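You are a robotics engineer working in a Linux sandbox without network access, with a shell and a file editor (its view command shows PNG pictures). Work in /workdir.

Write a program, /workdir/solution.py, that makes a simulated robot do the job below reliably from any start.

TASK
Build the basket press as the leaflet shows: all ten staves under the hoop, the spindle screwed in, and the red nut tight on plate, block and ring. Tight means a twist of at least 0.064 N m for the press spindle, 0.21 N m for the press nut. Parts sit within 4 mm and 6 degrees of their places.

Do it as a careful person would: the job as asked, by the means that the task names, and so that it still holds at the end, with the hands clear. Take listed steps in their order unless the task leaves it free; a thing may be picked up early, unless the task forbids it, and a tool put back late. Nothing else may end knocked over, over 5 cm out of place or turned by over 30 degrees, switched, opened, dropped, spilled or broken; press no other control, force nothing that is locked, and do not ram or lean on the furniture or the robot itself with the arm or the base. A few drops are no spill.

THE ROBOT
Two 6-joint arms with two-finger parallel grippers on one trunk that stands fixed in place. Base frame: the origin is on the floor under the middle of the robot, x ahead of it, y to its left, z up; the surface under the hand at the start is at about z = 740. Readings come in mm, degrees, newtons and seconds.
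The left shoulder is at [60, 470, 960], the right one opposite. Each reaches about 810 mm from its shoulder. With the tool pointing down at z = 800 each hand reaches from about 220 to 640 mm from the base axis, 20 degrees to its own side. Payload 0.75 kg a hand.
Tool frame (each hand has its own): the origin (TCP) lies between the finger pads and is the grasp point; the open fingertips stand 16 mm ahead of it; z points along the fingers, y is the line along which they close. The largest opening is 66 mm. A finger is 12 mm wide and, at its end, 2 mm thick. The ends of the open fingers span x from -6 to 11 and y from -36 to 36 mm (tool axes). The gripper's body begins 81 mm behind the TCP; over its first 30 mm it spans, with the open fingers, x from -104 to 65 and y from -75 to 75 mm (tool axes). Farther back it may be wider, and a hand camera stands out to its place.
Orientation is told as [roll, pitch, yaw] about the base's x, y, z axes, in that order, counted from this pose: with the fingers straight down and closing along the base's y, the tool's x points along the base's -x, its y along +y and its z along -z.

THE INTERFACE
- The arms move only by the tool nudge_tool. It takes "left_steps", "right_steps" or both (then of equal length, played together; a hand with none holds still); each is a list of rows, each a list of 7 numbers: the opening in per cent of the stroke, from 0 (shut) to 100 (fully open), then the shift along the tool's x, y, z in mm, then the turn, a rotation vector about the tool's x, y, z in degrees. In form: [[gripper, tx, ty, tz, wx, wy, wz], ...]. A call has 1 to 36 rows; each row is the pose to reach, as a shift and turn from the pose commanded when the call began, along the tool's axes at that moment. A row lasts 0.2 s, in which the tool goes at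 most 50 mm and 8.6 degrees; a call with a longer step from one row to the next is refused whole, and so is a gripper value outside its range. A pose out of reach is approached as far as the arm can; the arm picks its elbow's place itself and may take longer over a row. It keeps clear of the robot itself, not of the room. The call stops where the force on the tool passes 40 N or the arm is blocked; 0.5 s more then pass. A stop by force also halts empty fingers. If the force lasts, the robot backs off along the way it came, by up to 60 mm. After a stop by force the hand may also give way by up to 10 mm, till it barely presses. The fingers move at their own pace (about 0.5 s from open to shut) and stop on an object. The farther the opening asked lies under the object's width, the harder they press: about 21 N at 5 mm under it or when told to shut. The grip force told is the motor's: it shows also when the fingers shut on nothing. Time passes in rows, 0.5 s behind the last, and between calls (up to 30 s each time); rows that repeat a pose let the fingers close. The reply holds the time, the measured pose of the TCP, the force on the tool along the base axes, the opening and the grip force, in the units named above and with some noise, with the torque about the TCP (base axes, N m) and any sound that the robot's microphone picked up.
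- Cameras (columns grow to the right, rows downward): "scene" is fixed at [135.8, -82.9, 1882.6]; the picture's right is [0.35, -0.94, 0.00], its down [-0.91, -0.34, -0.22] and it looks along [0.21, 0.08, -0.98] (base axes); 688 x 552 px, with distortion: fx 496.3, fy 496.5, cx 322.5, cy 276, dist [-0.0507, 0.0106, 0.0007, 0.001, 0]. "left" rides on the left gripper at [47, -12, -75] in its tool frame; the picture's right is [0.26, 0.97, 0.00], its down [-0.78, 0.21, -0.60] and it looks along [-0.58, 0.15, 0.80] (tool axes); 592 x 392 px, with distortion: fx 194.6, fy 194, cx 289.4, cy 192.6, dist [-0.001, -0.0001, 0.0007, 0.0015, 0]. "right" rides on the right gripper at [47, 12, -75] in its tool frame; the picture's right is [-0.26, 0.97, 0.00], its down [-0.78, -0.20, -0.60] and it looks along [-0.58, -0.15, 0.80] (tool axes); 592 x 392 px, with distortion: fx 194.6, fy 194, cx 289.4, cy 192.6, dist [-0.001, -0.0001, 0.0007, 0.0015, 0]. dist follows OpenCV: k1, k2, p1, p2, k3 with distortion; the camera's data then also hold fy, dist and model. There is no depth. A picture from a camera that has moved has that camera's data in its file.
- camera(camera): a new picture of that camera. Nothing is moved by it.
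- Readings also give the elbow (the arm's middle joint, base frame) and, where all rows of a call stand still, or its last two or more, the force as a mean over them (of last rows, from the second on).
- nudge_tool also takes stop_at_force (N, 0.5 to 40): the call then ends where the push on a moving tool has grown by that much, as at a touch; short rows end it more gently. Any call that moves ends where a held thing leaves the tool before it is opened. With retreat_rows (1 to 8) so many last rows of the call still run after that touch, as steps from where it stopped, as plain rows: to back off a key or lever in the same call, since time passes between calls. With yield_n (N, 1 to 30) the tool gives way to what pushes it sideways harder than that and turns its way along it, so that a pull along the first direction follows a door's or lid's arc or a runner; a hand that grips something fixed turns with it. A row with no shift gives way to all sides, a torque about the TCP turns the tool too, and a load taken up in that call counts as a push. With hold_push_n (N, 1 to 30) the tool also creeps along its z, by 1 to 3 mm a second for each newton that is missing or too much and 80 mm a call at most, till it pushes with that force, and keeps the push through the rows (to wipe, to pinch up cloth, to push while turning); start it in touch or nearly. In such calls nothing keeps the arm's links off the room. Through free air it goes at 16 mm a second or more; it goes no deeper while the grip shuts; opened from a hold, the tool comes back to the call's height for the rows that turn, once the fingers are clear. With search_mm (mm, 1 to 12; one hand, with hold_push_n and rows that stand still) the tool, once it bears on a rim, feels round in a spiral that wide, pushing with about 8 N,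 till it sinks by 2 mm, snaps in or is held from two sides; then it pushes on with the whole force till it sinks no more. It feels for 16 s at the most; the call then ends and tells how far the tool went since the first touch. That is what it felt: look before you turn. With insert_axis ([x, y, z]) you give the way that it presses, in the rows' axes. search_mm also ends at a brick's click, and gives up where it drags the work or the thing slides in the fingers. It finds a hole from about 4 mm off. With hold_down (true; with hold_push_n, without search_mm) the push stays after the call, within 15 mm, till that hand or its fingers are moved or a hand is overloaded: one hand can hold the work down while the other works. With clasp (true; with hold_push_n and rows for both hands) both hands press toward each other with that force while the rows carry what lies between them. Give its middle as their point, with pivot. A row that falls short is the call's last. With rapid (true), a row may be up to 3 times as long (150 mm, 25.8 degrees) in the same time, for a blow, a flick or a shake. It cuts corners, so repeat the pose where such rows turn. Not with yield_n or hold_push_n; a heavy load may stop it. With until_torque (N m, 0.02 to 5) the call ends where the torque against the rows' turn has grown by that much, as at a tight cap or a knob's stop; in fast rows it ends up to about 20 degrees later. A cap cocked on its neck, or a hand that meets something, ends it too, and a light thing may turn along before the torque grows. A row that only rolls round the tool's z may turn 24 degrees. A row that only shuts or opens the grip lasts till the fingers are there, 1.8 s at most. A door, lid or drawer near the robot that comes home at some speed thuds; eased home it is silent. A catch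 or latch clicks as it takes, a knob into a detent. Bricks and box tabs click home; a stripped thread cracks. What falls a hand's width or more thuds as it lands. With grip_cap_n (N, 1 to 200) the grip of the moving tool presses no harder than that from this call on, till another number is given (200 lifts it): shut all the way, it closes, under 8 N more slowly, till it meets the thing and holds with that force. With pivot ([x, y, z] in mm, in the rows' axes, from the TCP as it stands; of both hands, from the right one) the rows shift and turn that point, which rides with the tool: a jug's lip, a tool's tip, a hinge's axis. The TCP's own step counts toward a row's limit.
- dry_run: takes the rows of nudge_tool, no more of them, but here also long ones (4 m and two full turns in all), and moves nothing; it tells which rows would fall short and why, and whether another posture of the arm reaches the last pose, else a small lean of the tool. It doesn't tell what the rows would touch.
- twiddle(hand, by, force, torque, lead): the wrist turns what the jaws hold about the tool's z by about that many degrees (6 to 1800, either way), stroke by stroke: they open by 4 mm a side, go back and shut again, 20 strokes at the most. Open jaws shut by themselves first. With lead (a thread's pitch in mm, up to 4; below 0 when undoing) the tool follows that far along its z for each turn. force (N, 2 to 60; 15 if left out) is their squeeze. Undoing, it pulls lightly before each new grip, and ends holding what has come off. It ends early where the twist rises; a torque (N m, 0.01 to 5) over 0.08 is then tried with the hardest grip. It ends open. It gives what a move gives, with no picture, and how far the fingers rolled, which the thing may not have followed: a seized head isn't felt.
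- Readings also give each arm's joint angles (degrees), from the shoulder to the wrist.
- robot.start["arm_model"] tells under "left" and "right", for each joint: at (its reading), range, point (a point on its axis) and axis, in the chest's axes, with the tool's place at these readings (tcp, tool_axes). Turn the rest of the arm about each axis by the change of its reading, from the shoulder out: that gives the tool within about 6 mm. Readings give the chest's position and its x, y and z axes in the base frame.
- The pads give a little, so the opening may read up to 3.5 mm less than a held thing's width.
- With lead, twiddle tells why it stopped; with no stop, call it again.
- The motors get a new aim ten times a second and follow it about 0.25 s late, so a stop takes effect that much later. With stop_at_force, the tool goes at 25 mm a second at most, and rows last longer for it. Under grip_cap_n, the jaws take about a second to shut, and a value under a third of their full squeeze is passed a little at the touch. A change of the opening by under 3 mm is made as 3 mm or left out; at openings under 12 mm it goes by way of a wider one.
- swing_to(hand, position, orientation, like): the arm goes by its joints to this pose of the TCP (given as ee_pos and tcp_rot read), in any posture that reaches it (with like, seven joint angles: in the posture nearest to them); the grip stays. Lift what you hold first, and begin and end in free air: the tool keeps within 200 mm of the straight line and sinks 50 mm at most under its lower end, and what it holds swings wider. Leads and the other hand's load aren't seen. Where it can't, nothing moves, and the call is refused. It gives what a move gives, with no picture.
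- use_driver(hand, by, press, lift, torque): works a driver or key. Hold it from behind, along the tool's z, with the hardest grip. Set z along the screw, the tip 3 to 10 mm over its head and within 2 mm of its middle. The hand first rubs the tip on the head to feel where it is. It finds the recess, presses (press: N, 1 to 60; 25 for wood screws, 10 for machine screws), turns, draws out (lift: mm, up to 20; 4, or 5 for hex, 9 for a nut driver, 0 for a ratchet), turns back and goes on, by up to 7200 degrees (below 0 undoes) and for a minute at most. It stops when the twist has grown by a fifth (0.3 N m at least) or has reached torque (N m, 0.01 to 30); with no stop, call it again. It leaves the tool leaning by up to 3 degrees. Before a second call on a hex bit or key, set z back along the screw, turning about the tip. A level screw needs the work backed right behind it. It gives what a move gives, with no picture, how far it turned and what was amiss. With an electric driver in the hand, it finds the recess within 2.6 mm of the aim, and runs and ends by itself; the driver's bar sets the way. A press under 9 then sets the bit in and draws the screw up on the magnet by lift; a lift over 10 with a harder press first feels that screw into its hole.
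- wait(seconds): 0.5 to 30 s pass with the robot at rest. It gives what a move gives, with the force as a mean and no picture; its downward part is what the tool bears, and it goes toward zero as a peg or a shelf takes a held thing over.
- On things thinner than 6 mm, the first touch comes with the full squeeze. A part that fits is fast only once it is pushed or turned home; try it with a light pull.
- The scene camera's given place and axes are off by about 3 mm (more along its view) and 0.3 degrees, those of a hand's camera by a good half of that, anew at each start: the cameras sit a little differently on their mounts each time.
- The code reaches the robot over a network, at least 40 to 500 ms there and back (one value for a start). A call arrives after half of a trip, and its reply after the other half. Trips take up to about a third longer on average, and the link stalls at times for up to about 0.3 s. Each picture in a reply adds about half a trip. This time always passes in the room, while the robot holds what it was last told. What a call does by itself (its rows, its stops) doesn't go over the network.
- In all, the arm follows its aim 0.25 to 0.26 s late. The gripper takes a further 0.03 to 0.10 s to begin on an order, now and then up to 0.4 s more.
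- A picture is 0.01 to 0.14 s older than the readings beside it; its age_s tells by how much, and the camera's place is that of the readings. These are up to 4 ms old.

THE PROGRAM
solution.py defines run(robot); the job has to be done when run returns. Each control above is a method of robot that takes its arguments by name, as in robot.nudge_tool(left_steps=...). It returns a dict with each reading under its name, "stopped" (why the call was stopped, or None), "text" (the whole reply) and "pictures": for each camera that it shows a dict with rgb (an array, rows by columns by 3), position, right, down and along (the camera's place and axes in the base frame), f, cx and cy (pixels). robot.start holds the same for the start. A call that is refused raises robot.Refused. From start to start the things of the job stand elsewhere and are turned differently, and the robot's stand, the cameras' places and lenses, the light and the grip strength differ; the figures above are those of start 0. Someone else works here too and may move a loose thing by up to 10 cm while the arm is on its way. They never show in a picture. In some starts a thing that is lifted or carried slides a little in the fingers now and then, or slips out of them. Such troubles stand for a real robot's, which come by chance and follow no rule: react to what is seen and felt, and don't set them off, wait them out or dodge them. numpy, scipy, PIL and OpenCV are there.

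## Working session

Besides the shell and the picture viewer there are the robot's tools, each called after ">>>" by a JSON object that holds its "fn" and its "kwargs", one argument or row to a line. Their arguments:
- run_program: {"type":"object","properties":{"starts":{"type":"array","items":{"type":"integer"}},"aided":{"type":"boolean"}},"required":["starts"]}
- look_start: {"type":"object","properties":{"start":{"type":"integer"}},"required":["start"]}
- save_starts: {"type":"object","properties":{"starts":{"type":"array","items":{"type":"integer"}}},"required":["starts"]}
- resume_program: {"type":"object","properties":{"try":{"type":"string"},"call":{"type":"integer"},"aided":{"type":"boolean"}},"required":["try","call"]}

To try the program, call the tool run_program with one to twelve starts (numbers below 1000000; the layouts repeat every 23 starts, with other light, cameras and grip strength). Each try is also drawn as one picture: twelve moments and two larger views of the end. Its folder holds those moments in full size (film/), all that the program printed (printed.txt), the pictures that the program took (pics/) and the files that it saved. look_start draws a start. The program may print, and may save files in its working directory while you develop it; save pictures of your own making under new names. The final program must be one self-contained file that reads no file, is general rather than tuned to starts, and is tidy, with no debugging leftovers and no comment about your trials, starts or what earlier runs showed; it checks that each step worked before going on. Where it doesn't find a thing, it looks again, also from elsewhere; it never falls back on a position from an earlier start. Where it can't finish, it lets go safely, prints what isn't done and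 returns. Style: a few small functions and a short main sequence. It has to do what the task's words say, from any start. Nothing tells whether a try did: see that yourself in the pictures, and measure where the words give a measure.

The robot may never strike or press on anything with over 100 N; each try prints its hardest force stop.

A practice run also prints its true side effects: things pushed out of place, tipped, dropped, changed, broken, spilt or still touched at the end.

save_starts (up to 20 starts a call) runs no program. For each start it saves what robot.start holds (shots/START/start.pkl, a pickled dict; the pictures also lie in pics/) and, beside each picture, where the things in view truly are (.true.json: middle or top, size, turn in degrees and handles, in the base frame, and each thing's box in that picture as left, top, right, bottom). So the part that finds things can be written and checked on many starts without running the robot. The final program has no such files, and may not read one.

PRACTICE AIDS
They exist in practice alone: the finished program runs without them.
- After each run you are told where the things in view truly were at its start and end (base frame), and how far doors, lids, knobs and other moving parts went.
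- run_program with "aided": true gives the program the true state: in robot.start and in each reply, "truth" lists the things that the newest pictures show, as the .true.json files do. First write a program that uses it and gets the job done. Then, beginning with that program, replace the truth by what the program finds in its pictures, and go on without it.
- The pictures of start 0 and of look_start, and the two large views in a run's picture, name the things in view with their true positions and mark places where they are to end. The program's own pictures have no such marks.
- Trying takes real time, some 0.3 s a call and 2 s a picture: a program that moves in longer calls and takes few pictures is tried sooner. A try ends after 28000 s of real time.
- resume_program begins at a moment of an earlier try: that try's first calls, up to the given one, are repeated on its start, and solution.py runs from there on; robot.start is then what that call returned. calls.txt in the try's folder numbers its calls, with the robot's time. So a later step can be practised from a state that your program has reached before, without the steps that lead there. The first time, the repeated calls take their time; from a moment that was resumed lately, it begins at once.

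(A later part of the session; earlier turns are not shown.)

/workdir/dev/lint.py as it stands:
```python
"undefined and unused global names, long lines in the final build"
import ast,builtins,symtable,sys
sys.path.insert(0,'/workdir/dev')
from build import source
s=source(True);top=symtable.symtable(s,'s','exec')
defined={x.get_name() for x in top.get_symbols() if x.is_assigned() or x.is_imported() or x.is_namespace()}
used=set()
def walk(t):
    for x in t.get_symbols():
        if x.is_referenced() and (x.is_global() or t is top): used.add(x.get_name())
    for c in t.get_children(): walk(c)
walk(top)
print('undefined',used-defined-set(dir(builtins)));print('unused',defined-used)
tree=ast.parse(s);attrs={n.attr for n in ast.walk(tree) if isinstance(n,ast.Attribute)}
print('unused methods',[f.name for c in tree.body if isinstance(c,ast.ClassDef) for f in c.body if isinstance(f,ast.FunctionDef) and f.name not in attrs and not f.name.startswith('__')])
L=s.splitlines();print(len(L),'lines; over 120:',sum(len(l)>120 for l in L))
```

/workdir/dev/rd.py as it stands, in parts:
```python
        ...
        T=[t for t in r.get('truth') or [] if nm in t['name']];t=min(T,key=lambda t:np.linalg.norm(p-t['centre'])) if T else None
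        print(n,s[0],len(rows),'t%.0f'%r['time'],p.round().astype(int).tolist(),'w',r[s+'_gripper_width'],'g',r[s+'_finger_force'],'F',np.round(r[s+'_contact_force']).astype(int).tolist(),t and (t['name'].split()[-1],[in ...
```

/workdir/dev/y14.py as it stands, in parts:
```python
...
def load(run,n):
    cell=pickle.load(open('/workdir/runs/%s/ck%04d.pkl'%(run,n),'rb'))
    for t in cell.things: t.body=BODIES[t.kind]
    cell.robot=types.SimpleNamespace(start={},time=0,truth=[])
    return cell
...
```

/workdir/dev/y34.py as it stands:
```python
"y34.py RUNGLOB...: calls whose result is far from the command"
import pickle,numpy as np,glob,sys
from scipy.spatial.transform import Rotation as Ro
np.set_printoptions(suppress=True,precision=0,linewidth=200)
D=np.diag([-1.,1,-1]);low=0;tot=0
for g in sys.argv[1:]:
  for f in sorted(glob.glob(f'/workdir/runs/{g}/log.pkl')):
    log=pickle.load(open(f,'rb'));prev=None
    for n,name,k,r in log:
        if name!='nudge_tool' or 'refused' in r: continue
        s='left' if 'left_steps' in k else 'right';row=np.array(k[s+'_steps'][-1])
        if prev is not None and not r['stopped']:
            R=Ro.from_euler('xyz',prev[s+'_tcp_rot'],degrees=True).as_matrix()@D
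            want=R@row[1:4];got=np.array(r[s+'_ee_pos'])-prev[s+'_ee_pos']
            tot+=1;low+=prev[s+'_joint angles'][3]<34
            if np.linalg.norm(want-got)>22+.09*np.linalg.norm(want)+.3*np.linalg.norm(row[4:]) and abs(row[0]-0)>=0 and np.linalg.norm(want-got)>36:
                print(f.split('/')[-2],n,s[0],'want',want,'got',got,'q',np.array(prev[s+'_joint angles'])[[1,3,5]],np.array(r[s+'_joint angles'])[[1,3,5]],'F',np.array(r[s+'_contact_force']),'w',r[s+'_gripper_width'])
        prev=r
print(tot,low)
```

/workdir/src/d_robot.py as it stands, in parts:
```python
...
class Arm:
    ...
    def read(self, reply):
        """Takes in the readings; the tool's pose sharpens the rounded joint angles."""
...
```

View /workdir/view/a.png

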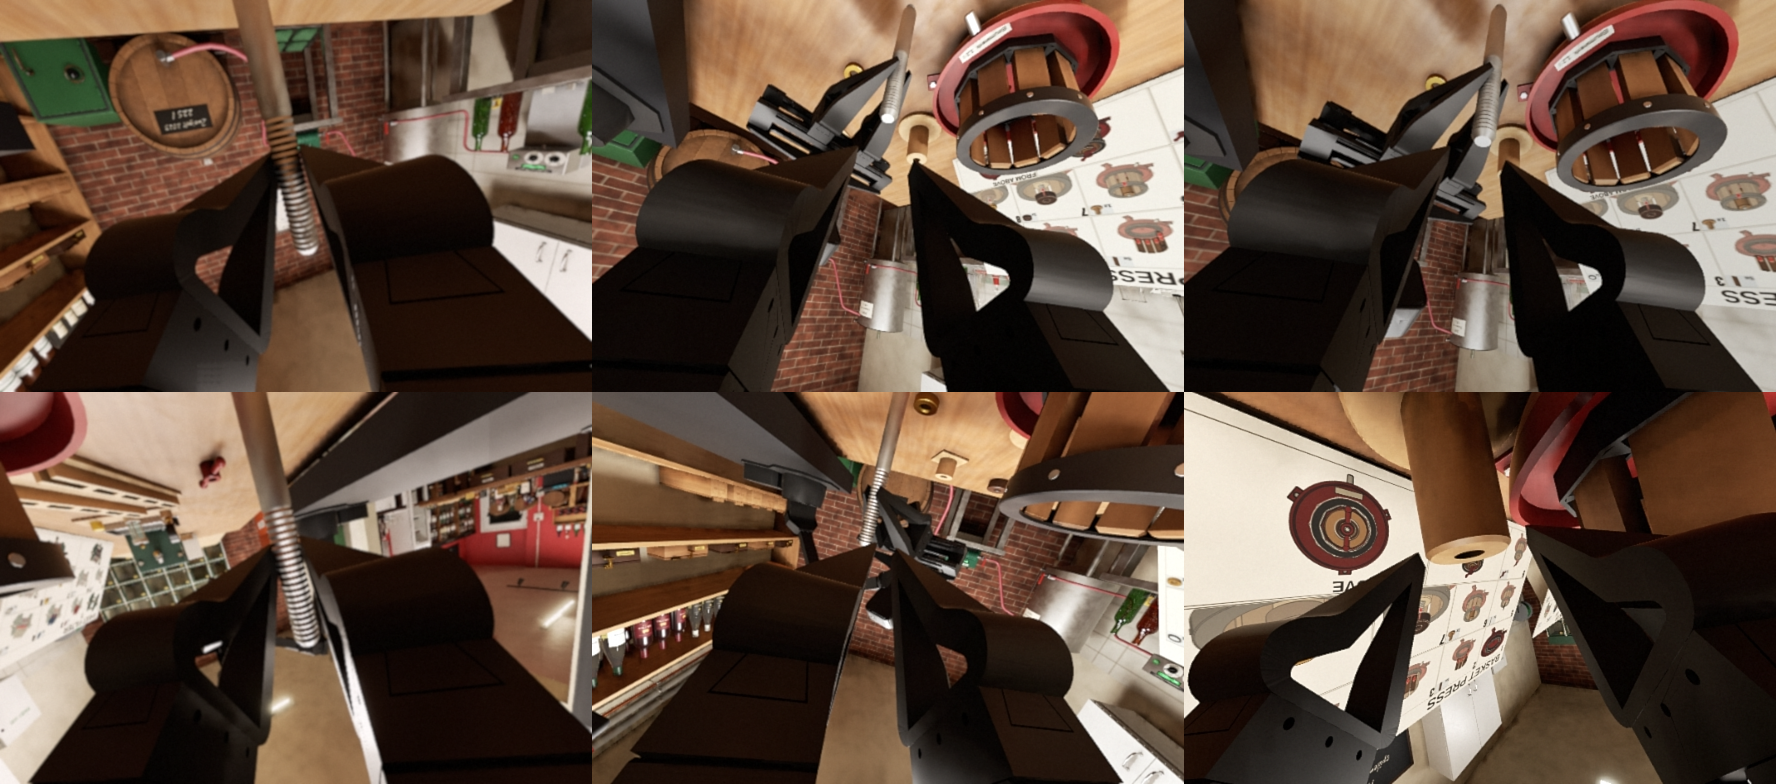

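```bash
cd /workdir && cat > dev/y35.py <<'E'
"y35.py RUN a b: joints and rows"
import pickle,numpy as np,sys
np.set_printoptions(suppress=True,precision=1,linewidth=200)
log=pickle.load(open(f'/workdir/runs/{sys.argv[1]}/log.pkl','rb'));a,b=map(int,sys.argv[2:4])
for n,name,k,r in log:
    if a<=n<=b and name!='camera':
        s='left' if 'left_steps' in k else 'right'
        print(n,'t%.1f'%r['time'],np.delete(r[s+'_joint angles'],2),np.array(r[s+'_ee_pos']),np.array(r[s+'_contact_force']),len(k[s+'_steps']),np.array(k[s+'_steps'][-1][1:4]))
E
python3 dev/y35.py 060_start134 74 82; awk '$1>=74 && $1<=82' runs/060_start134/o.txt | grep -v " fit "| cut -c1-120; python3 dev/y35.py 060_start139 952 958;  awk '$1>=952 && $1<=958' runs/060_start139/o.txt | grep -v " fit "| cut -c1-120; python3 dev/y35.py 060_start137 780 786; python3 dev/y34.py '04[78]_*' '052_*' '057_*' '059_*' '060_*' | grep -E "want \[[^]]* [0-9]+\.\] got \[[^]]*-[0-9]+\.\]" | cut -c1-170
```

```text
74 t246.2 [ 49.6  58.1  36.4 -44.   56.8  61.4] [592.3  24.1 915.7] [-3.2  4.7 -0.3] 2 [ 3.2 -1.9  4.3]
75 t247.3 [ 49.6  58.2  37.2 -44.7  55.6  62.9] [593.3  22.3 912.4] [ 0.6 -1.1  0.9] 3 [8.5 0.  7.5]
76 t248.5 [ 49.6  58.4  37.5 -45.   55.2  63.4] [593.6  22.5 908.8] [ 1.2 -0.4  0.8] 3 [3.8 0.  3.2]
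77 t249.7 [ 49.7  58.6  37.7 -45.4  54.9  63.7] [593.1  21.9 906.5] [-1.4  0.7  3.8] 3 [3.8 0.  3.3]
78 t250.9 [ 49.7  58.6  38.  -46.4  54.1  64.4] [595.3  21.  906.3] [ 1.1 -1.9  6.5] 3 [3.8 0.2 3.3]
79 t252.0 [ 49.6  58.7  38.1 -46.7  53.8  64.7] [596.   21.2 906.2] [-0.9  0.   7.6] 3 [3.9 0.  3.2]
80 t254.8 [ 50.   58.3  41.1 -47.9  53.2  67.3] [589.7  22.9 892.3] [ 6.3 -7.1 -2.4] 11 [-17.5   1.4 -15.8]
  75   down [ 1.5 -2.  20.2] 1.7 [ 0.6 -1.1  0.9]
  76   down [ 1.9 -1.8 16.6] 1.4 [ 1.2 -0.4  0.8]
  77   down [ 1.9 -2.2 14.3] 4.1 [-1.4  0.7  3.8]
  78   down [ 5.7 -3.  14.2] 9.0 [ 1.1 -1.9  6.5]
  79   down [ 6.9 -3.  14.1] 13.9 [-0.9  0.   7.6]
  80   wiggled [ 0.2 -0.4 -1.7 -0.2  0.2 -0.2] [ 6.3 -7.1 -2.4] 
  82   height -2.6 owed 0.0 
952 t2383.2 [ 42.4  44.4  51.2  22.4  38.  -35.2] [543.1  34.1 975.1] [-0.4  0.4  0.4] 6 [9.2 1.3 7.7]
953 t2385.3 [ 42.4  44.8  52.7  23.6  36.2 -36.5] [543.1  34.7 963.9] [0.6 0.3 1. ] 6 [9.2 1.2 7.7]
954 t2387.4 [ 42.4  44.8  53.7  24.6  34.8 -37.2] [543.1  34.9 959.7] [-6.3 -6.7  5.1] 6 [9.2 1.1 7.7]
955 t2389.4 [ 42.4  44.7  54.7  25.9  33.  -38.7] [544.2  36.1 958.3] [-9.2 -8.7 11.8] 6 [9.2 1.4 7.6]
956 t2392.6 [ 42.1  45.4  55.7  26.3  33.5 -39.2] [542.3  32.  941.7] [ 5.2  3.6 -2.4] 11 [-19.1  -0.7 -18.4]
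957 t2394.7 [ 42.2  45.2  58.4  28.8  30.2 -42.2] [540.8  31.9 932.2] [5.3 5.6 0.5] 6 [16.5  2.4 12.6]
958 t2396.8 [ 42.2  45.4  59.7  31.5  28.3 -45.4] [541.   32.5 926.5] [ 0.4  1.  -0.2] 6 [16.1 -2.4 11.7]
 952   down [ 2.4  1.2 80.8] 0.0 [-0.4  0.4  0.4]
 953   down [ 2.4  1.9 69.6] 0.8 [0.6 0.3 1. ]
 954   down [ 2.6  2.8 65.4] 8.6 [-6.3 -6.7  5.1]
 955   down [ 4.9  5.1 64.1] 19.2 [-9.2 -8.7 11.8]
 956   wiggled [-0.3 -1.3 75.3  0.3  0.5 -0.1] [ 5.2  3.6 -2.4] 
 957   down [ 0.9 -0.2 37.8] 2.5 [5.3 5.6 0.5]
 958   down [ 2.3  1.2 32.1] 8.8 [ 0.4  1.  -0.2]
780 t1578.4 [ 30.2  62.3  44.1  40.9  34.6 -56.9] [640.3 -46.3 833.8] [ 0.2 -1.  -0.5] 3 [0. 0. 0.]
781 t1580.1 [ 30.2  62.2  42.4  37.8  37.3 -53.1] [638.9 -46.9 839.3] [-1.   0.5 -2.1] 5 [-23.   -2.1 -15.7]
782 t1582.2 [ 26.2  64.9  32.4  34.6  45.9 -50.1] [667.4 -79.7 860.3] [-5.7 -3.5 -1.3] 4 [ 12.5 -40.  -12.2]
784 t1584.6 [ 25.2  59.2  47.4  38.5  42.4 -57. ] [ 645.6 -101.5  833.3] [25.2 11.2 -5.1] 3 [ -8.4  -2.7 -47.1]
785 t1586.8 [ 25.   58.7  47.5  37.8  45.  -54.9] [ 639.9 -104.6  834.3] [-0.6  0.7 -0.9] 24 [-144.2  170.2  -45.8]
786 t1588.9 [ 24.9  54.8  43.7  32.7  52.2 -47.6] [ 638.5 -107.1  891. ] [ 1.2  0.4 -3.1] 5 [-54.9   4.2 -57.3]
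052_start98 763 r want [-3. -4. 28.] got [ -3.  -5. -16.] q [45. 52. 35.] [46. 52. 37.] F [ 8.  9. -2.] w 40.7
060_start134 80 l want [-2.  1. 24.] got [ -6.   2. -14.] q [59. 38. 54.] [58. 41. 53.] F [ 6. -7. -2.] w 26.9
060_start137 784 r want [-12. -26.  38.] got [-22. -22. -27.] q [65. 32. 46.] [59. 47. 42.] F [25. 11. -5.] w 41.4
060_start139 956 r want [-2. -2. 26.] got [ -2.  -4. -17.] q [45. 55. 33.] [45. 56. 34.] F [ 5.  4. -2.] w 40.9
```

```bash
cd /workdir && cat > dev/y36.py <<'E'
"y36.py RUNGLOB...: twists measured when tightening"
import glob,sys,re,numpy as np
S=[];N=[]
for g in sys.argv[1:]:
  for f in sorted(glob.glob(f'/workdir/runs/{g}/o.txt')):
    t=open(f).read()
    st=[(float(m[0]),float(m[1])) for m in re.findall(r'stroke (-?[\d.]+) .*, (-?[\d.]+)\]',t)]
    if not st: continue
    tw=np.array([b for a,b in st]);free=np.median([b for a,b in st if a>.7])
    net=[float(x) for x in re.findall(r'net (-?[\d.]+)',t)];h=re.findall(r'entry \d+ height (-?[\d.]+)',t)
    print(f.split('/')[-2][4:],'due %.2f rise %.2f %.2f'%(st[-1][0],*(tw[-2:]-free)),'nut %.1f N = %.2f Nm, h %s'%(net[-1],net[-1]*.038,h[-1]),end=' | ' if len(S)%2==0 else '\n');S.append(1)
E
python3 dev/y36.py '057_*' '058_*' '059_*' '060_*'
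```

```text
start110 due -1.86 rise 0.04 -0.01 nut 12.3 N = 0.47 Nm, h -0.4 | start111 due -1.88 rise 0.09 0.07 nut 10.7 N = 0.41 Nm, h -0.3
start112 due -1.87 rise 0.06 0.05 nut 10.1 N = 0.38 Nm, h -0.0 | start113 due -0.50 rise 0.12 0.20 nut 10.4 N = 0.40 Nm, h -0.1
start114 due -1.03 rise 0.11 0.10 nut 10.2 N = 0.39 Nm, h 0.2 | start115 due -0.20 rise 0.16 0.12 nut 10.5 N = 0.40 Nm, h 0.2
start116 due -0.49 rise 0.15 0.15 nut 11.4 N = 0.43 Nm, h -0.1 | start117 due -0.47 rise 0.08 0.10 nut 10.6 N = 0.40 Nm, h -0.1
start118 due -1.87 rise 0.09 0.08 nut 10.9 N = 0.41 Nm, h -0.2 | start119 due -0.49 rise 0.15 0.18 nut 10.8 N = 0.41 Nm, h -0.1
start120 due -0.36 rise 0.10 0.10 nut 10.1 N = 0.38 Nm, h -0.1 | start121 due -0.19 rise 0.09 0.07 nut 10.2 N = 0.39 Nm, h -0.2
start122 due -0.76 rise 0.09 0.08 nut 13.1 N = 0.50 Nm, h -0.2 | start123 due -0.48 rise 0.12 0.09 nut 10.4 N = 0.40 Nm, h 0.0
start124 due -0.48 rise 0.13 0.10 nut 12.7 N = 0.48 Nm, h -0.1 | start125 due -1.87 rise 0.04 0.11 nut 11.2 N = 0.43 Nm, h -0.2
start126 due -0.51 rise 0.18 0.15 nut 12.5 N = 0.47 Nm, h -0.2 | start127 due -0.20 rise 0.13 0.17 nut 11.5 N = 0.44 Nm, h -0.1
start128 due -0.49 rise 0.14 0.17 nut 10.1 N = 0.38 Nm, h -0.4 | start129 due -1.86 rise 0.01 0.02 nut 10.6 N = 0.40 Nm, h 0.2
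start130 due -0.20 rise 0.11 0.14 nut 11.5 N = 0.44 Nm, h -0.2 | start131 due -0.55 rise 0.08 0.08 nut 13.1 N = 0.50 Nm, h -0.3
start132 due -0.22 rise 0.10 0.10 nut 10.8 N = 0.41 Nm, h -0.1 | start133 due -0.48 rise 0.10 0.11 nut 12.4 N = 0.47 Nm, h -0.5
start134 due -1.89 rise 0.02 -0.10 nut 10.3 N = 0.39 Nm, h -0.2 | start135 due -0.20 rise 0.11 0.11 nut 12.3 N = 0.47 Nm, h -0.3
start136 due -0.50 rise 0.12 0.15 nut 11.0 N = 0.42 Nm, h -0.0 | start137 due -0.19 rise 0.17 0.13 nut 10.8 N = 0.41 Nm, h -0.1
start138 due -0.48 rise 0.18 0.16 nut 10.3 N = 0.39 Nm, h -0.1 | start139 due -0.46 rise 0.14 0.17 nut 11.9 N = 0.45 Nm, h 0.2
start140 due -0.20 rise 0.11 0.13 nut 10.3 N = 0.39 Nm, h -0.1 | start141 due -0.47 rise 0.10 0.07 nut 10.5 N = 0.40 Nm, h 0.0
start142 due -0.49 rise 0.09 0.10 nut 11.5 N = 0.44 Nm, h -0.2 | start143 due -0.62 rise 0.15 0.15 nut 10.1 N = 0.38 Nm, h 0.4
start144 due -0.51 rise 0.08 0.07 nut 12.2 N = 0.46 Nm, h -0.1 | start145 due -0.21 rise 0.11 0.14 nut 15.9 N = 0.60 Nm, h -0.1
```

```bash
cd /workdir && for r in 057_start110 059_start133 060_start134 059_start129; do grep "strokes" runs/$r/o.txt | cut -c1-60; grep " stroke " runs/$r/o.txt | tail -13 | awk '{$1="";$2="";print}' | tr -d ',' | sed 's/\[ /[/g' | paste - - | cut -c1-150; done
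```

```text
 650 strokes left 100 L0/w13/t40/z137 t=1234 cpu=192
  1.46 12.9 [-4.2 3.1 -0.3] [-0.12 -0.13 0.05]	  1.18 12.9 [-3.3 1.5 2.4] [0.03 -0.19 0.03]
  0.90 12.5 [-2.6 0.6 -0.5] [0.0 -0.18 0.02]	  0.63 12.9 [-2.3 0.9 2.5] [0.0 -0.15 0.04]
  0.35 12.9 [-1.7 0. -0.7] [-0.06 -0.19 0.05]	  0.07 12.9 [-2.2 -0.1 0.4] [-0.02 -0.24 0.04]
  -0.20 12.9 [-4.2 2.3 2. ] [-0.02 -0.2 0.09]	  -0.48 12.9 [-3.9 2.6 1.5] [0.01 -0.06 0.07]
  -0.76 12.9 [-5.2 3.3 0.2] [0.03 -0.2 0.09]	  -1.03 12.9 [-5.7 3.2 2.9] [-0.02 0.05 0.09]
  -1.31 12.9 [-2.8 1.3 1.4] [0.0 -0.13 0.08]	  -1.58 12.9 [-4.2 3.2 2.7] [0.0 -0.19 0.09]
  -1.86 12.9 [-4.9 2.5 2.1] [0.04 -0.05 0.04]	
 611 strokes left 100 L0/w13/t40/z137 t=1390 cpu=207
  2.84 12.9 [-2.2 1.8 0.3] [-0.02 -0.16 0.06]	  2.56 13.1 [-4.8 2. -0.7] [-0.04 -0.17 0.03]
  2.28 13.1 [-3.5 3.7 0.6] [-0.01 -0.18 0.11]	  2.01 13.1 [-5.7 4.1 -0.1] [0.08 -0.16 0.09]
  1.73 13.1 [-4.6 3.4 0.3] [-0.02 -0.14 0.01]	  1.45 12.9 [-6.4 3.8 4.6] [0.05 -0.03 0.06]
  1.18 13.1 [-5.2 3.5 0.6] [0.05 -0.15 0.01]	  0.90 12.9 [-4.6 4.2 0. ] [-0.04 -0.16 0.06]
  0.62 12.9 [-6. 4.2 0.3] [0.05 -0.12 0.07]	  0.35 12.9 [-1.7 0.8 -0.2] [-0.08 -0.18 0.07]
  0.07 13.1 [-3. 1.4 -0.4] [-0.04 -0.19 0.05]	  -0.21 13.1 [-5.7 4. 0.6] [0.03 -0.14 0.15]
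  -0.48 12.9 [-5.7 4. 0.8] [0.02 -0.15 0.16]	
 576 strokes left 100 L0/w13/t40/z137 t=1105 cpu=291
  1.44 12.8 [-2. 0.5 -0.1] [-0.08 -0.14 0.06]	  1.17 12.8 [-2.3 0.6 0. ] [-0.05 -0.22 0.06]
  0.89 12.8 [-1.8 1.1 0. ] [-0.05 -0.23 0.02]	  0.61 12.8 [-3.8 0.8 -0.3] [-0.05 -0.2 0.02]
  0.33 12.8 [-2.1 -0.1 0.8] [0.1 -0.11 0.04]	  0.06 12.8 [-3.3 2.9 0.2] [0.13 -0.06 0.03]
  -0.22 12.6 [-4.4 2.1 -0.3] [-0.01 -0.14 0.02]	  -0.50 12.6 [-3.4 1.7 -0.1] [0.02 -0.27 0.07]
  -0.78 12.6 [-4.4 2.4 -1.3] [-0.04 0.01 -0.01]	  -1.05 12.6 [-3.5 2. -0.5] [0.0 -0.17 0.02]
  -1.33 12.6 [-4.6 3.1 -0.5] [0.03 -0.03 0.0]	  -1.61 12.6 [-3.3 1.9 0.7] [0.02 -0.22 0.07]
  -1.89 12.6 [-3.1 2.4 -0.3] [0.03 -0.03 -0.05]	
 593 strokes left 100 L0/w13/t40/z137 t=1091 cpu=212
  1.46 13.0 [-3. 1.2 0.1] [-0.06 -0.13 0.05]	  1.18 12.8 [-0.5 -0.5 -0.9] [0.06 -0.08 0.04]
  0.90 13.0 [-0.8 0.1 0.5] [0.02 -0.15 0.05]	  0.63 12.8 [-4.1 2.5 1.4] [0.04 -0.18 0.02]
  0.35 13.0 [-1.7 -0.1 -0.6] [0.08 -0.09 0.01]	  0.07 13.0 [-4.8 2.5 -0.2] [0.04 -0.11 0.1]
  -0.20 13.0 [-3.6 1.3 -0.8] [0.03 -0.2 0.05]	  -0.48 13.0 [-5.8 2.3 0.1] [0.06 -0.08 0.09]
  -0.76 13.0 [-4.3 2.3 0. ] [0.02 -0.1 0.14]	  -1.04 12.8 [-4.2 1.8 2.1] [0.0 -0.08 0.1]
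  -1.31 13.0 [-3.9 1.5 1. ] [0.04 -0.1 0.11]	  -1.59 12.8 [-2.8 2.2 2.5] [-0.03 -0.01 0.05]
  -1.86 13.0 [-3.6 3. -0.7] [-0.07 -0.2 0.06]	
```

```bash
cd /workdir && grep -l "stroke.*TRUE" runs/*/o.txt | tail -8; for f in $(grep -l "stroke.*TRUE" runs/*/o.txt | tail -3); do echo $f; grep " stroke " $f | tail -6 | cut -c6-130; done
```

```text
runs/045_start65/o.txt
runs/045_start66/o.txt
runs/046_start67/o.txt
runs/049_start101/o.txt
runs/049_start105/o.txt
runs/049_start107/o.txt
runs/049_start108/o.txt
runs/049_start97/o.txt
runs/049_start107/o.txt
  stroke -0.49 13.0 [-3.7 -4.   0.3] [0.23, 0.0, 0.1] TRUE [545. -65. 845.] yaw 27 tilt 0 (mine [-1.8 -5.9  0.4])
  stroke -0.76 13.0 [-2.7 -2.7  0.5] [0.19, -0.02, 0.09] TRUE [545. -65. 845.] yaw 27 tilt 0 (mine [-1.8 -5.9  0.4])
  stroke -1.04 12.8 [-3.3 -4.4  2.3] [0.17, 0.0, 0.11] TRUE [545. -65. 845.] yaw 27 tilt 0 (mine [-1.8 -5.9  0.4])
  stroke -1.32 13.0 [-2.2 -3.3  0.4] [0.24, -0.01, 0.1] TRUE [545. -65. 845.] yaw 27 tilt 0 (mine [-1.8 -5.9  0.4])
  stroke -1.59 13.0 [-3.7 -2.7 -0.2] [0.24, 0.02, 0.11] TRUE [545. -65. 845.] yaw 27 tilt 0 (mine [-1.8 -5.9  0.4])
  stroke -1.87 12.8 [-3.2 -4.4  1.7] [0.13, -0.01, 0.11] TRUE [545. -65. 845.] yaw 27 tilt 0 (mine [-1.8 -5.9  0.4])
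runs/049_start108/o.txt
  stroke 0.62 12.9 [ 0.8 -1.5  2. ] [0.1, 0.03, 0.07] TRUE [595. -15. 846.] yaw -2 tilt 0 (mine [ 4.3 -1.7  0.4])
  stroke 0.43 12.9 [-1.9 -2.2  1.4] [0.13, -0.1, 0.08] TRUE [595. -15. 846.] yaw -74 tilt 0 (mine [ 4.3 -1.7 -0. ])
  stroke 0.24 12.9 [ 0.1 -1.8  0.7] [0.07, 0.04, 0.11] TRUE [595. -15. 846.] yaw -146 tilt 0 (mine [ 4.3 -1.7 -0.4])
  stroke 0.04 12.9 [-0.7 -1.9  2.7] [0.12, 0.02, 0.09] TRUE [595. -15. 845.] yaw 143 tilt 0 (mine [ 4.3 -1.7  0.2])
  stroke -0.15 12.9 [-1.3 -3.4  0.6] [0.13, -0.03, 0.19] TRUE [595. -15. 845.] yaw 118 tilt 0 (mine [ 4.3 -1.7  0.1])
  stroke -0.34 12.9 [-4.7 -4.4  3.3] [0.12, 0.02, 0.17] TRUE [595. -15. 845.] yaw 118 tilt 0 (mine [ 4.3 -1.7  0.1])
runs/049_start97/o.txt
  stroke 0.51 12.5 [-1.5 -3.   0.7] [0.16, 0.06, 0.08] TRUE [595. -15. 847.] yaw -38 tilt 0 (mine [-3.5 -0.4 -0.7])
  stroke 0.29 12.9 [-3.4 -5.5 -0.3] [0.17, 0.04, 0.03] TRUE [595. -15. 846.] yaw -119 tilt 0 (mine [-3.5 -0.4 -0.1])
  stroke 0.07 12.9 [-3.1 -4.1  3.4] [0.11, 0.03, 0.04] TRUE [595. -15. 846.] yaw 164 tilt 0 (mine [-3.5 -0.4 -0.5])
  stroke -0.16 12.9 [-3.1 -3.5 -1. ] [0.15, 0.06, 0.1] TRUE [595. -15. 845.] yaw 83 tilt 0 (mine [-3.5 -0.4  0.3])
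  stroke -0.38 12.5 [-3.1 -3.7  0.2] [0.19, 0.07, 0.18] TRUE [595. -15. 845.] yaw 64 tilt 0 (mine [-3.5 -0.4  0.3])
  stroke -0.60 12.5 [-2.5 -5.1  0.3] [0.13, 0.08, 0.21] TRUE [595. -15. 845.] yaw 64 tilt 0 (mine [-3.5 -0.4  0.3])
```

```bash
cd /workdir && grep -l -E "until_torque|twiddle" runs/*/solution.py dev/*.py 2>/dev/null | tr '\n' ' '; ls *.md notes* 2>/dev/null; cat > dev/y37.py <<'E'
"y37.py RUNGLOB...: twist after seating against grip force"
import glob,sys,re,pickle,numpy as np
R=[]
for g in sys.argv[1:]:
  for f in sorted(glob.glob(f'/workdir/runs/{g}/o.txt')):
    t=open(f).read()
    st=[(int(m[0]),float(m[1]),float(m[2])) for m in re.findall(r'(\d+)   stroke (-?[\d.]+) .*?, (-?[\d.]+)\]',t)]
    if not st: continue
    side=re.findall(r'strokes (\w+)',t)[-1]
    log={n:r for n,_,k,r in pickle.load(open(f.replace('o.txt','log.pkl'),'rb'))}
    g_=np.mean([log[n][side+'_finger_force'] for n,_,_ in st if n in log])
    late=[b for n,a,b in st if a<-.15] or [st[-1][2]]
    dt=np.median([log[n+1]['time']-log[n]['time'] for n,_,_ in st if n+1 in log])
    R.append((g_,np.mean(late)-np.median([b for n,a,b in st if a>.7]),len(late),f.split('/')[-2][9:],side[0]))
for i,r in enumerate(sorted(R)): print('%.1f %+.2f n%d %s%s'%r,end='\n' if i%6==5 else ' | ')
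E
python3 dev/y37.py '04[789]_*' '052_*' '05[789]_*' '060_*'
```

```text
runs/027_start0/solution.py runs/030_start0/solution.py runs/030_start1/solution.py runs/030_start17/solution.py runs/030_start8/solution.py runs/031_start0/solution.py runs/031_start1/solution.py runs/031_start17/solution.py runs/031_start21/solution.py runs/031_start3/solution.py runs/031_start8/solution.py dev/dry.py 20.9 +0.10 n2 142l | 20.9 +0.11 n2 123r | 21.0 +0.09 n2 117l | 21.9 +0.14 n1 73l | 22.1 +0.12 n2 78l | 22.9 +0.05 n7 112l
22.9 +0.14 n1 145l | 23.0 +0.05 n7 80r | 23.0 +0.07 n7 125l | 23.1 +0.07 n1 121l | 23.9 +0.16 n2 128l | 24.0 +0.14 n1 93l
24.2 +0.10 n2 133l | 24.9 +0.06 n5 74r | 24.9 +0.12 n2 101l | 25.1 +0.08 n2 92l | 25.9 +0.11 n2 124l | 26.1 +0.07 n7 81r
26.1 +0.11 n1 77r | 26.8 +0.14 n1 130r | 26.9 +0.13 n1 137l | 26.9 +0.07 n7 111l | 27.0 +0.09 n2 141l | 27.0 +0.12 n1 86l
27.1 +0.13 n1 140l | 28.0 +0.06 n7 75l | 29.0 +0.15 n2 116l | 30.0 +0.09 n1 89l | 30.9 +0.08 n2 83l | 31.0 +0.09 n4 114l
31.1 +0.10 n2 105l | 31.9 +0.17 n2 138l | 32.0 +0.16 n2 113r | 32.0 +0.10 n1 94l | 32.0 +0.08 n3 122l | 32.1 +0.11 n3 97r
32.8 +0.14 n2 72l | 32.8 +0.16 n1 109l | 32.8 +0.09 n7 118l | 32.9 +0.14 n1 82l | 32.9 +0.09 n2 69l | 32.9 -0.03 n7 134l
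32.9 -0.03 n7 70l | 32.9 +0.03 n7 110l | 32.9 +0.12 n1 115l | 32.9 +0.08 n2 99l | 32.9 +0.07 n5 88l | 32.9 +0.12 n2 103r
32.9 +0.12 n9 90r | 32.9 +0.11 n3 102l | 32.9 +0.08 n2 144l | 32.9 +0.05 n7 129l | 32.9 +0.06 n7 107r | 33.0 +0.13 n1 68l
33.0 +0.11 n3 143r | 33.0 +0.10 n2 96l | 33.0 +0.16 n2 139l | 33.0 +0.15 n2 87l | 33.0 +0.05 n3 131r | 33.0 +0.08 n3 100r
33.0 +0.12 n1 108r | 33.0 +0.16 n2 98l | 33.0 +0.17 n2 119l | 33.0 +0.10 n1 120r | 33.0 +0.10 n4 95l | 33.1 +0.14 n2 136r
33.1 +0.10 n1 132l | 33.1 +0.09 n2 79l | 33.1 +0.12 n2 91l | 33.1 +0.11 n1 135l | 33.1 +0.09 n2 71l | 33.1 +0.17 n1 127r
33.1 +0.10 n1 106l | 33.1 +0.15 n1 76l | 33.2 +0.17 n2 126r | 
```

```bash
cd /workdir && grep -n -E "until_torque|twiddle" runs/031_start1/solution.py runs/027_start0/solution.py | cut -c1-190; for r in 031_start1 031_start3 031_start17 030_start8; do echo $r; grep -E "stroke |REPLY" runs/$r/o.txt | awk '/stroke 0\.[0-6]/{p=1} p' | head -9 | cut -c1-175; done
```

```text
runs/031_start1/solution.py:1575:        resisted = sweep(angles[1:8]) if tight else sweep(angles[1:], until_torque=.04)
runs/027_start0/solution.py:16:            try: arc(a0,a1,5,until_torque=tq)
031_start1
031_start3
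031_start17
030_start8
```

```bash
cd /workdir && cat runs/027_start0/solution.py | cut -c1-170 | head -30; cat runs/027_start0/printed.txt | cut -c1-200 | head -30; for r in 031_start1 031_start3; do ls runs/$r | head -5 | tr '\n' ' '; grep -E "stroke|torque" runs/$r/printed.txt runs/$r/o.txt 2>/dev/null | tail -7 | cut -d: -f2- | cut -c1-200; done
```

```text
import sys;sys.path.insert(0,'/workdir/dev')
from exp import *
def run(robot):
    robot=Log(robot)
    try:
        c,W=restore(robot,'020_start0/late',129);L,R=c.arms;s=W['spindle'];base=W['base']
        s.put(flat(0,0,FLOOR-8),(.3,.3,2,.1,.1,.1),base);c.view(L)
        g=GRIPS['spindle'][5];at=lambda a:s.pose()@flat(0,0,0,a)@g.tool
        a0,a1=radians(82),radians(10)
        def arc(a,b,step=7,**k):
            n=int(abs(b-a)/radians(step))+1
            R.follow([R.link.solve(at(a+(b-a)*(i+1)/n)) for i in range(n)],**k)
        now=lambda:heading(R.link.pose()[:3,2])-heading(base.pose()[:3,0])
        for k,tq in enumerate((.03,.04,.05,.064,.064,.064,.064,.064,.064,.08,.1,.12,.15,.064,.2,.064)):
            arc(now(),a0);e=err(R.link.pose(),at(a0))[:3];R.grip(0);msg='';t0=c.robot.log[-1][2].get('time')
            try: arc(a0,a1,5,until_torque=tq)
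            except Trouble as x:
                msg=str(x)[22:200];q=R.q;c.call('wait',seconds=1);say('   drift',np.degrees(R.q-q));R.aim=R.q.copy();R.play=np.zeros(6)
            say('stroke',k,tq,e,round(np.degrees(now())),feel(c,R)[:48],truth(c,'spindle'),msg)
            q=R.q;R.grip(26);say('   open',np.degrees(R.q-q))
    finally: robot.save()
calls.txt ck0000.pkl ck0044.pkl ck0124.pkl ck0173.pkl calls.txt ck0000.pkl ck0045.pkl film film.png 
```

```bash
cd /workdir && export OMP_NUM_THREADS=1 OPENBLAS_NUM_THREADS=1 && python3 dev/lint.py; ls src; wc -l src/*.py; cat src/h_screw.py
```

```text
undefined set()
unused {'run'}
unused methods []
2430 lines; over 120: 0
a_geometry.py
b_models.py
c_vision.py
d_robot.py
e_plan.py
e_travel.py
f_fallen.py
f_survey.py
g_handle.py
g_install.py
g_recover.py
g_shove.py
h_screw.py
i_main.py
   225 src/a_geometry.py
    90 src/b_models.py
   381 src/c_vision.py
   194 src/d_robot.py
   319 src/e_plan.py
    58 src/e_travel.py
   127 src/f_fallen.py
   173 src/f_survey.py
   254 src/g_handle.py
   127 src/g_install.py
   133 src/g_recover.py
    62 src/g_shove.py
   170 src/h_screw.py
   135 src/i_main.py
  2448 total
# ---------------------------------------------------------------- screwing

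PITCH = 2.
SPINDLE_TWIST = .064                                  # N m
NUT_PUSH = 10.                                        # N on a wing, which makes .35 N m or more
DRAG = 7.                                             # N that the joints' friction feigns at the most
SPINDLE_HOME, NUT_HOME = FLOOR - 10, FLOOR + 120      # heights of their feet over the table when tight
NUT_PLAY = (.3, .3, 1, .2, .2, 12)                    # how well its place is known after a stroke
CRANK, WING = 38., 17.5                               # where a finger pushes on a wing: radius and height
ABOVE = 42.                                           # how high the fingers are lifted to pass over the wings
FIRST, LAST = radians(275), radians(45)               # bearings between which a stroke on the nut runs


def axle_seat(cell, height, mouth=0, drops=(0,), sweep=0):
    return Seat(cell.the('base'), flat(0, 0, FLOOR + height), evenly(72 if sweep else 24), mouth, drops, radians(sweep))


def height_of(cell, thing):
    return (inv(cell.the('base').pose()) @ thing.pose())[2, 3]


def widest_stroke(cell, spindle):
    """Hand, grip and directions of the fingers (falling) for the longest stroke on the spindle."""
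    best, foot = (-np.inf,), spindle.pose()[:3, 3]
    for arm in cell.arms:
        space, ahead = Space(cell, arm, other_at_rest(cell, arm)), heading(foot - SHOULDER[arm.side])
        for grip in GRIPS['spindle']:
            angles = []
            for angle in ahead + radians(np.arange(90, -91, -5)):
                q = arm.link.solve(flat(*foot, angle) @ grip.tool)
                angles = angles[-20:] + [angle] if strain(q) < 12 and space.gap(q, grip.spread, 6) > 5 else []
                merit, middle = len(angles) - grip.cost / 2, flat(*foot, (angles or [0])[len(angles) // 2]) @ grip.tool
                if merit > best[0] and (not angles or space.way_out(middle, grip.spread, 45) is not None):
                    best = merit, arm, grip, angles
    if len(best[3]) < 7:
        raise Trouble('neither hand can turn the spindle')
    return best[1:]


def screw_spindle(cell, spindle):
    """Turns the spindle stroke by stroke till it is down and the jaws slip on it."""
    arm, grip, angles = widest_stroke(cell, spindle)
    say('strokes', arm.side, len(angles) * 5 - 5, describe(Plan(0, arm, grip, None, None)), now(cell))  #dbg
    base, middle, due = cell.the('base'), angles[len(angles) // 2], (height_of(cell, spindle) - SPINDLE_HOME) / PITCH
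    angles, twists = np.linspace(angles[0], angles[-1], len(angles) // 3 + 1), []

    def tool(angle):
        return flat(*spindle.pose()[:3, 3], angle) @ grip.tool

    def direction():
        return middle + (heading((arm.link.pose() @ inv(grip.tool))[:, 0]) - middle + pi) % (2 * pi) - pi

    reach_for(cell, arm, spindle, inv(spindle.pose()) @ tool(middle), grip.spread)
    while not twists or due > .5 or due > -1.7 and min(twists[-2:]) < np.median(twists) + SPINDLE_TWIST:
        arm.trace([tool(angle) for angle in angles[::-1] if angle > direction()] or [tool(angles[0])])
        arm.settle(np.zeros(3), tool(angles[0])[:3, 3], 2.5)
        close_on(arm, grip, 'spindle')
        first = direction()
        arm.trace([tool(angle) for angle in angles[1:]])
        due -= (first - direction()) / (2 * pi)
        spindle.put(flat(0, 0, SPINDLE_HOME + PITCH * max(due, 0)), IN_SEAT['spindle'], base)
        twists.append(arm.torque[2])
        say('  stroke %.2f' % due, arm.width, arm.force, arm.torque, truth(cell, spindle))  #dbg
        arm.grip(grip.spread)
    arm.trace([tool(angle) for angle in angles[::-1] if angle < middle] + [tool(middle)])
    leave(cell, arm)
    confirm(cell, spindle, axle_seat(cell, SPINDLE_HOME - FLOOR), 0, [arm])


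class Crank(namedtuple('Crank', 'arm ahead tilt')):
    """A way to push the nut's wings round with shut fingers. Bearings count from the direction ahead."""

    def tool(self, nut, bearing, lift=0.):
        azimuth = self.ahead + np.interp(bearing, (LAST, FIRST), radians([-22, 28]))
        radius = CRANK + 5 * min(cos(bearing), 0) ** 2        # on the near side the fingers' inner edge pushes
        at = nut.pose()[:3, 3] + rot(2, self.ahead + bearing) @ (radius, 0, lift)
        return pose(p=at) @ pinch(azimuth, self.tilt + self.tilt / 8 * cos(bearing), 0, WING)

    def bearing(self, nut):
        """Where the fingers cross the height of the wings."""
        tool = self.arm.link.pose()
        at = (tool @ inv(pinch(heading(tool[:, 2]), np.arccos(-tool[2, 2]), 0, WING)) - nut.pose())[:3, 3]
        return (heading(at) - self.ahead) % (2 * pi)

    def onward(self, nut):
        return -rot(2, self.ahead + self.bearing(nut))[:, 1]

    def push(self, nut):
        return -self.arm.force @ self.onward(nut)


def best_crank(cell, nut):
    best, least, lifts = None, np.inf, (NUT_HOME - height_of(cell, nut), ABOVE)
    for arm in cell.arms:
        space = Space(cell, arm, other_at_rest(cell, arm), [nut])
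        for turn, tilt in product(range(-30, 31, 10), range(15, 66, 5)):
            crank = Crank(arm, heading(nut.pose()[:3, 3] - SHOULDER[arm.side]) + radians(turn), radians(tilt))
            postures = [arm.link.solve(crank.tool(nut, b, lift)) for b in np.linspace(LAST, FIRST, 9) for lift in lifts]
            cost = max(map(strain, postures)) + ((tilt - 25) / 8) ** 2
            if cost < least and min(space.gap(q, 0, 5) for q in postures[::2]) > 3:
                best, least = crank, cost
    if best is None:
        raise Trouble('neither hand can turn the nut')
    return best


def bear_on(crank, nut, drag):
    """Pushes ever harder on a wing that holds the fingers back. Returns whether the nut is tight."""
    force, at, net = 3, crank.bearing(nut), 0
    with suppress(Trouble):
        while at > LAST + radians(10) and force < 3 * NUT_PUSH and net < NUT_PUSH:
            crank.arm.trace([crank.tool(nut, at - radians(3))], force * crank.onward(nut))
            before, at = at, crank.bearing(nut)
            force += 1 if at > before - radians(6) else 0
            net = max(net, crank.push(nut) - np.interp(at, *zip(*sorted(drag.items()))))
            say('  push %.0f at %.0f %.1f net %.1f' % (force, np.degrees(at), crank.push(nut), net), crank.arm.force, truth(crank.arm.cell, nut))  #dbg
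    return net > .8 * NUT_PUSH


def push_wing(crank, nut, bearings, drag):
    """Pushes a wing on step by step. Returns whether the nut is tight.

    drag gathers, by bearing, the push that the joints' friction feigns while the nut turns freely.
    """
    for bearing in bearings:
        crank.arm.trace([crank.tool(nut, bearing + radians(a)) for a in (5, 0)])
        if crank.bearing(nut) > bearing + radians(11) or crank.push(nut) > drag.get(bearing, DRAG) + 4:
            return bear_on(crank, nut, drag)
        drag[bearing] = min(drag.get(bearing, np.inf), crank.push(nut))
    return False


def find_wing(cell, crank, nut):
    """Looks at the nut. Returns the bearing at which the fingers go down behind a wing, and the way left to screw."""
    base = cell.the('base')
    places = [(nut.local() @ flat(0, 0, 0, a), NUT_PLAY, base) for a in radians(range(0, 180, 20))]
    if guess(sight(cell, [crank.arm], base, nut)[0], nut, places, .65) < SEEN:
        raise Trouble('the nut is not where it was')
    entry = FIRST - (FIRST - radians(40) + crank.ahead - heading(nut.pose()[:, 0])) % pi
    say('  entry %.0f height %.1f' % (np.degrees(entry), height_of(cell, nut) - NUT_HOME), truth(cell, nut))  #dbg
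    return entry, height_of(cell, nut) - NUT_HOME


def screw_nut(cell, nut):
    """Pushes the nut's wings round, half a turn a stroke, till it is down and tight."""
    crank, base, tight = best_crank(cell, nut), cell.the('base'), False
    arm, steps, drag = crank.arm, np.arange(LAST, FIRST, radians(10))[::-1], {0: DRAG, 2 * pi: DRAG}
    say('crank', arm.side, np.degrees(crank[1:]), now(cell))  #dbg
    park(cell, cell.other(arm))
    leave(cell, arm)
    arm.grip(0)
    approach(cell, arm, crank.tool(nut, LAST, ABOVE), 6)
    arm.line(crank.tool(nut, LAST, ABOVE))
    for _ in range(24):
        entry, height = find_wing(cell, crank, nut)
        loose, bearings = height > 3.5, steps[steps < entry - .05]
        if tight and not loose:
            return
        arm.trace([crank.tool(nut, bearing, ABOVE) for bearing in np.linspace(LAST, entry, 9)]
                  + [crank.tool(nut, entry, lift) for lift in np.linspace(ABOVE, 0, 4)[1:]])
        if loose:
            arm.trace([crank.tool(nut, bearing) for bearing in bearings[:-1]])
        tight = push_wing(crank, nut, bearings[-1:] if loose else bearings, drag)
        finger = crank.bearing(nut)
        back = min(finger + .25, FIRST)
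        arm.trace([crank.tool(nut, back, lift) for lift in np.linspace(0, ABOVE, 4)]
                  + [crank.tool(nut, bearing, ABOVE) for bearing in np.linspace(back, LAST, 9) if finger > LAST + .2])
        yaw = crank.ahead + finger - radians(18) - heading(base.pose()[:, 0])
        nut.put(flat(0, 0, NUT_HOME + max(height - PITCH / 2, 0), yaw), NUT_PLAY, base)
    raise Trouble('the nut is not tight')
```

```bash
cd /workdir && export OMP_NUM_THREADS=1 OPENBLAS_NUM_THREADS=1 && ls runs/060_start134 | head -20; cat dev/y36.py; python3 dev/y36.py '060_*' | cut -c1-260; grep -n "GRIPS" -A22 src/e_plan.py | head -70
```

```text
calls.txt
ck0000.pkl
ck0043.pkl
ck0086.pkl
ck0117.pkl
ck0150.pkl
ck0181.pkl
ck0211.pkl
ck0284.pkl
ck0368.pkl
ck0397.pkl
ck0433.pkl
ck0466.pkl
ck0507.pkl
ck0576.pkl
ck0681.pkl
ck0733.pkl
ck0773.pkl
ck0816.pkl
ck0857.pkl
"y36.py RUNGLOB...: twists measured when tightening"
import glob,sys,re,numpy as np
S=[];N=[]
for g in sys.argv[1:]:
  for f in sorted(glob.glob(f'/workdir/runs/{g}/o.txt')):
    t=open(f).read()
    st=[(float(m[0]),float(m[1])) for m in re.findall(r'stroke (-?[\d.]+) .*, (-?[\d.]+)\]',t)]
    if not st: continue
    tw=np.array([b for a,b in st]);free=np.median([b for a,b in st if a>.7])
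    net=[float(x) for x in re.findall(r'net (-?[\d.]+)',t)];h=re.findall(r'entry \d+ height (-?[\d.]+)',t)
    print(f.split('/')[-2][4:],'due %.2f rise %.2f %.2f'%(st[-1][0],*(tw[-2:]-free)),'nut %.1f N = %.2f Nm, h %s'%(net[-1],net[-1]*.038,h[-1]),end=' | ' if len(S)%2==0 else '\n');S.append(1)
start134 due -1.89 rise 0.02 -0.10 nut 10.3 N = 0.39 Nm, h -0.2 | start135 due -0.20 rise 0.11 0.11 nut 12.3 N = 0.47 Nm, h -0.3
start136 due -0.50 rise 0.12 0.15 nut 11.0 N = 0.42 Nm, h -0.0 | start137 due -0.19 rise 0.17 0.13 nut 10.8 N = 0.41 Nm, h -0.1
start138 due -0.48 rise 0.18 0.16 nut 10.3 N = 0.39 Nm, h -0.1 | start139 due -0.46 rise 0.14 0.17 nut 11.9 N = 0.45 Nm, h 0.2
start140 due -0.20 rise 0.11 0.13 nut 10.3 N = 0.39 Nm, h -0.1 | start141 due -0.47 rise 0.10 0.07 nut 10.5 N = 0.40 Nm, h 0.0
start142 due -0.49 rise 0.09 0.10 nut 11.5 N = 0.44 Nm, h -0.2 | start143 due -0.62 rise 0.15 0.15 nut 10.1 N = 0.38 Nm, h 0.4
start144 due -0.51 rise 0.08 0.07 nut 12.2 N = 0.46 Nm, h -0.1 | start145 due -0.21 rise 0.11 0.14 nut 15.9 N = 0.60 Nm, h -0.1
161:GRIPS = {
162-    'stave': [g for low, level, cost in ((78, 89, 0), (86, 93, 1), (90, 95, 3))
163-              for g in family(10, 20, low, level, cost) + family(28, 36, low, level, cost + 1, 90)]
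164-    + [g for azimuth in (72, 108) for g in family(29.5, 38, 82, 90, 20, azimuth, tilts=range(40, 81, 10))],
165-    'hoop': [g for y in (60.3, -60.3) for g in family(16, 26, 3, 15, y=y)],
166-    'spindle': family(13.4, 30, 118, 132, tilts=range(0, 81, 10)),
167-    'plate': family(41.6, 56, 62, 75) + family(41.6, 56, 73, 81, 1),
168-    'block': family(52, OPEN, 5, 13),
169-    'ring': family(36, 50, 3, 7),
170-    'nut': [g for a in range(-40, 41, 20) for g in family(30, 44, 5, 14, (a / 40) ** 2, a, tilts=range(-20, 71, 10))],
171-}
172:PASSING_GRIPS = family(13.4, 30, 58, 68, -6, tilts=(70, 80))      # these leave the spindle's top to the other hand
173:FALLEN_GRIPS = {
174-    'stave': lying(10, 24, 28, (88, 72, 55), leans=(0, -15, 15, -28, 28), yaws=(0, -20, 20))
175-    + [g for spread in (42, 35) for g in lying(28, spread, 10, (88, 72, 55), 90, yaws=(0, -20, 20))],
176-    'spindle': lying(13.4, 30, 13.4, (128, 100, 63)),
177-}
178:OVERTURNED_GRIPS = {
179-    'hoop': from_below('hoop', 66.3, [g for a in (90, -90) for g in family(5, 16, 7, 13, 0, a, tilts=(0, 15, 30))]),
180-    'nut': from_below('nut', -28, family(10, 24, 4, 8.5, tilts=(-10, 0, 10))),
181-}
182-
183-
184-def evenly(count):
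185-    """Angles round the circle, each at no cost."""
186-    return {2 * pi * i / count: 0 for i in range(count)}
187-
188-
189-def symmetries(kind):
190-    """The turns after which a part looks as before."""
191-    turns = [flat(0, 0, 0, angle) for angle in evenly(2 if kind in ('stave', 'nut') else 24)]
192-    return turns + [T @ pose(rot(0, pi), (0, 0, 100)) for T in turns if kind == 'stave']
193-
194-
195-# ---------------------------------------------------------------- choosing hand and grip
196-
197-class Seat(namedtuple('Seat', 'parent local angles mouth drops sweep', defaults=[0])):
198-    """A place for a part, at local on parent or on the table, that takes it at any of the angles (at their cost).
199-
200-    The part meets it from the height mouth on, may be let go at one of the heights drops,
```

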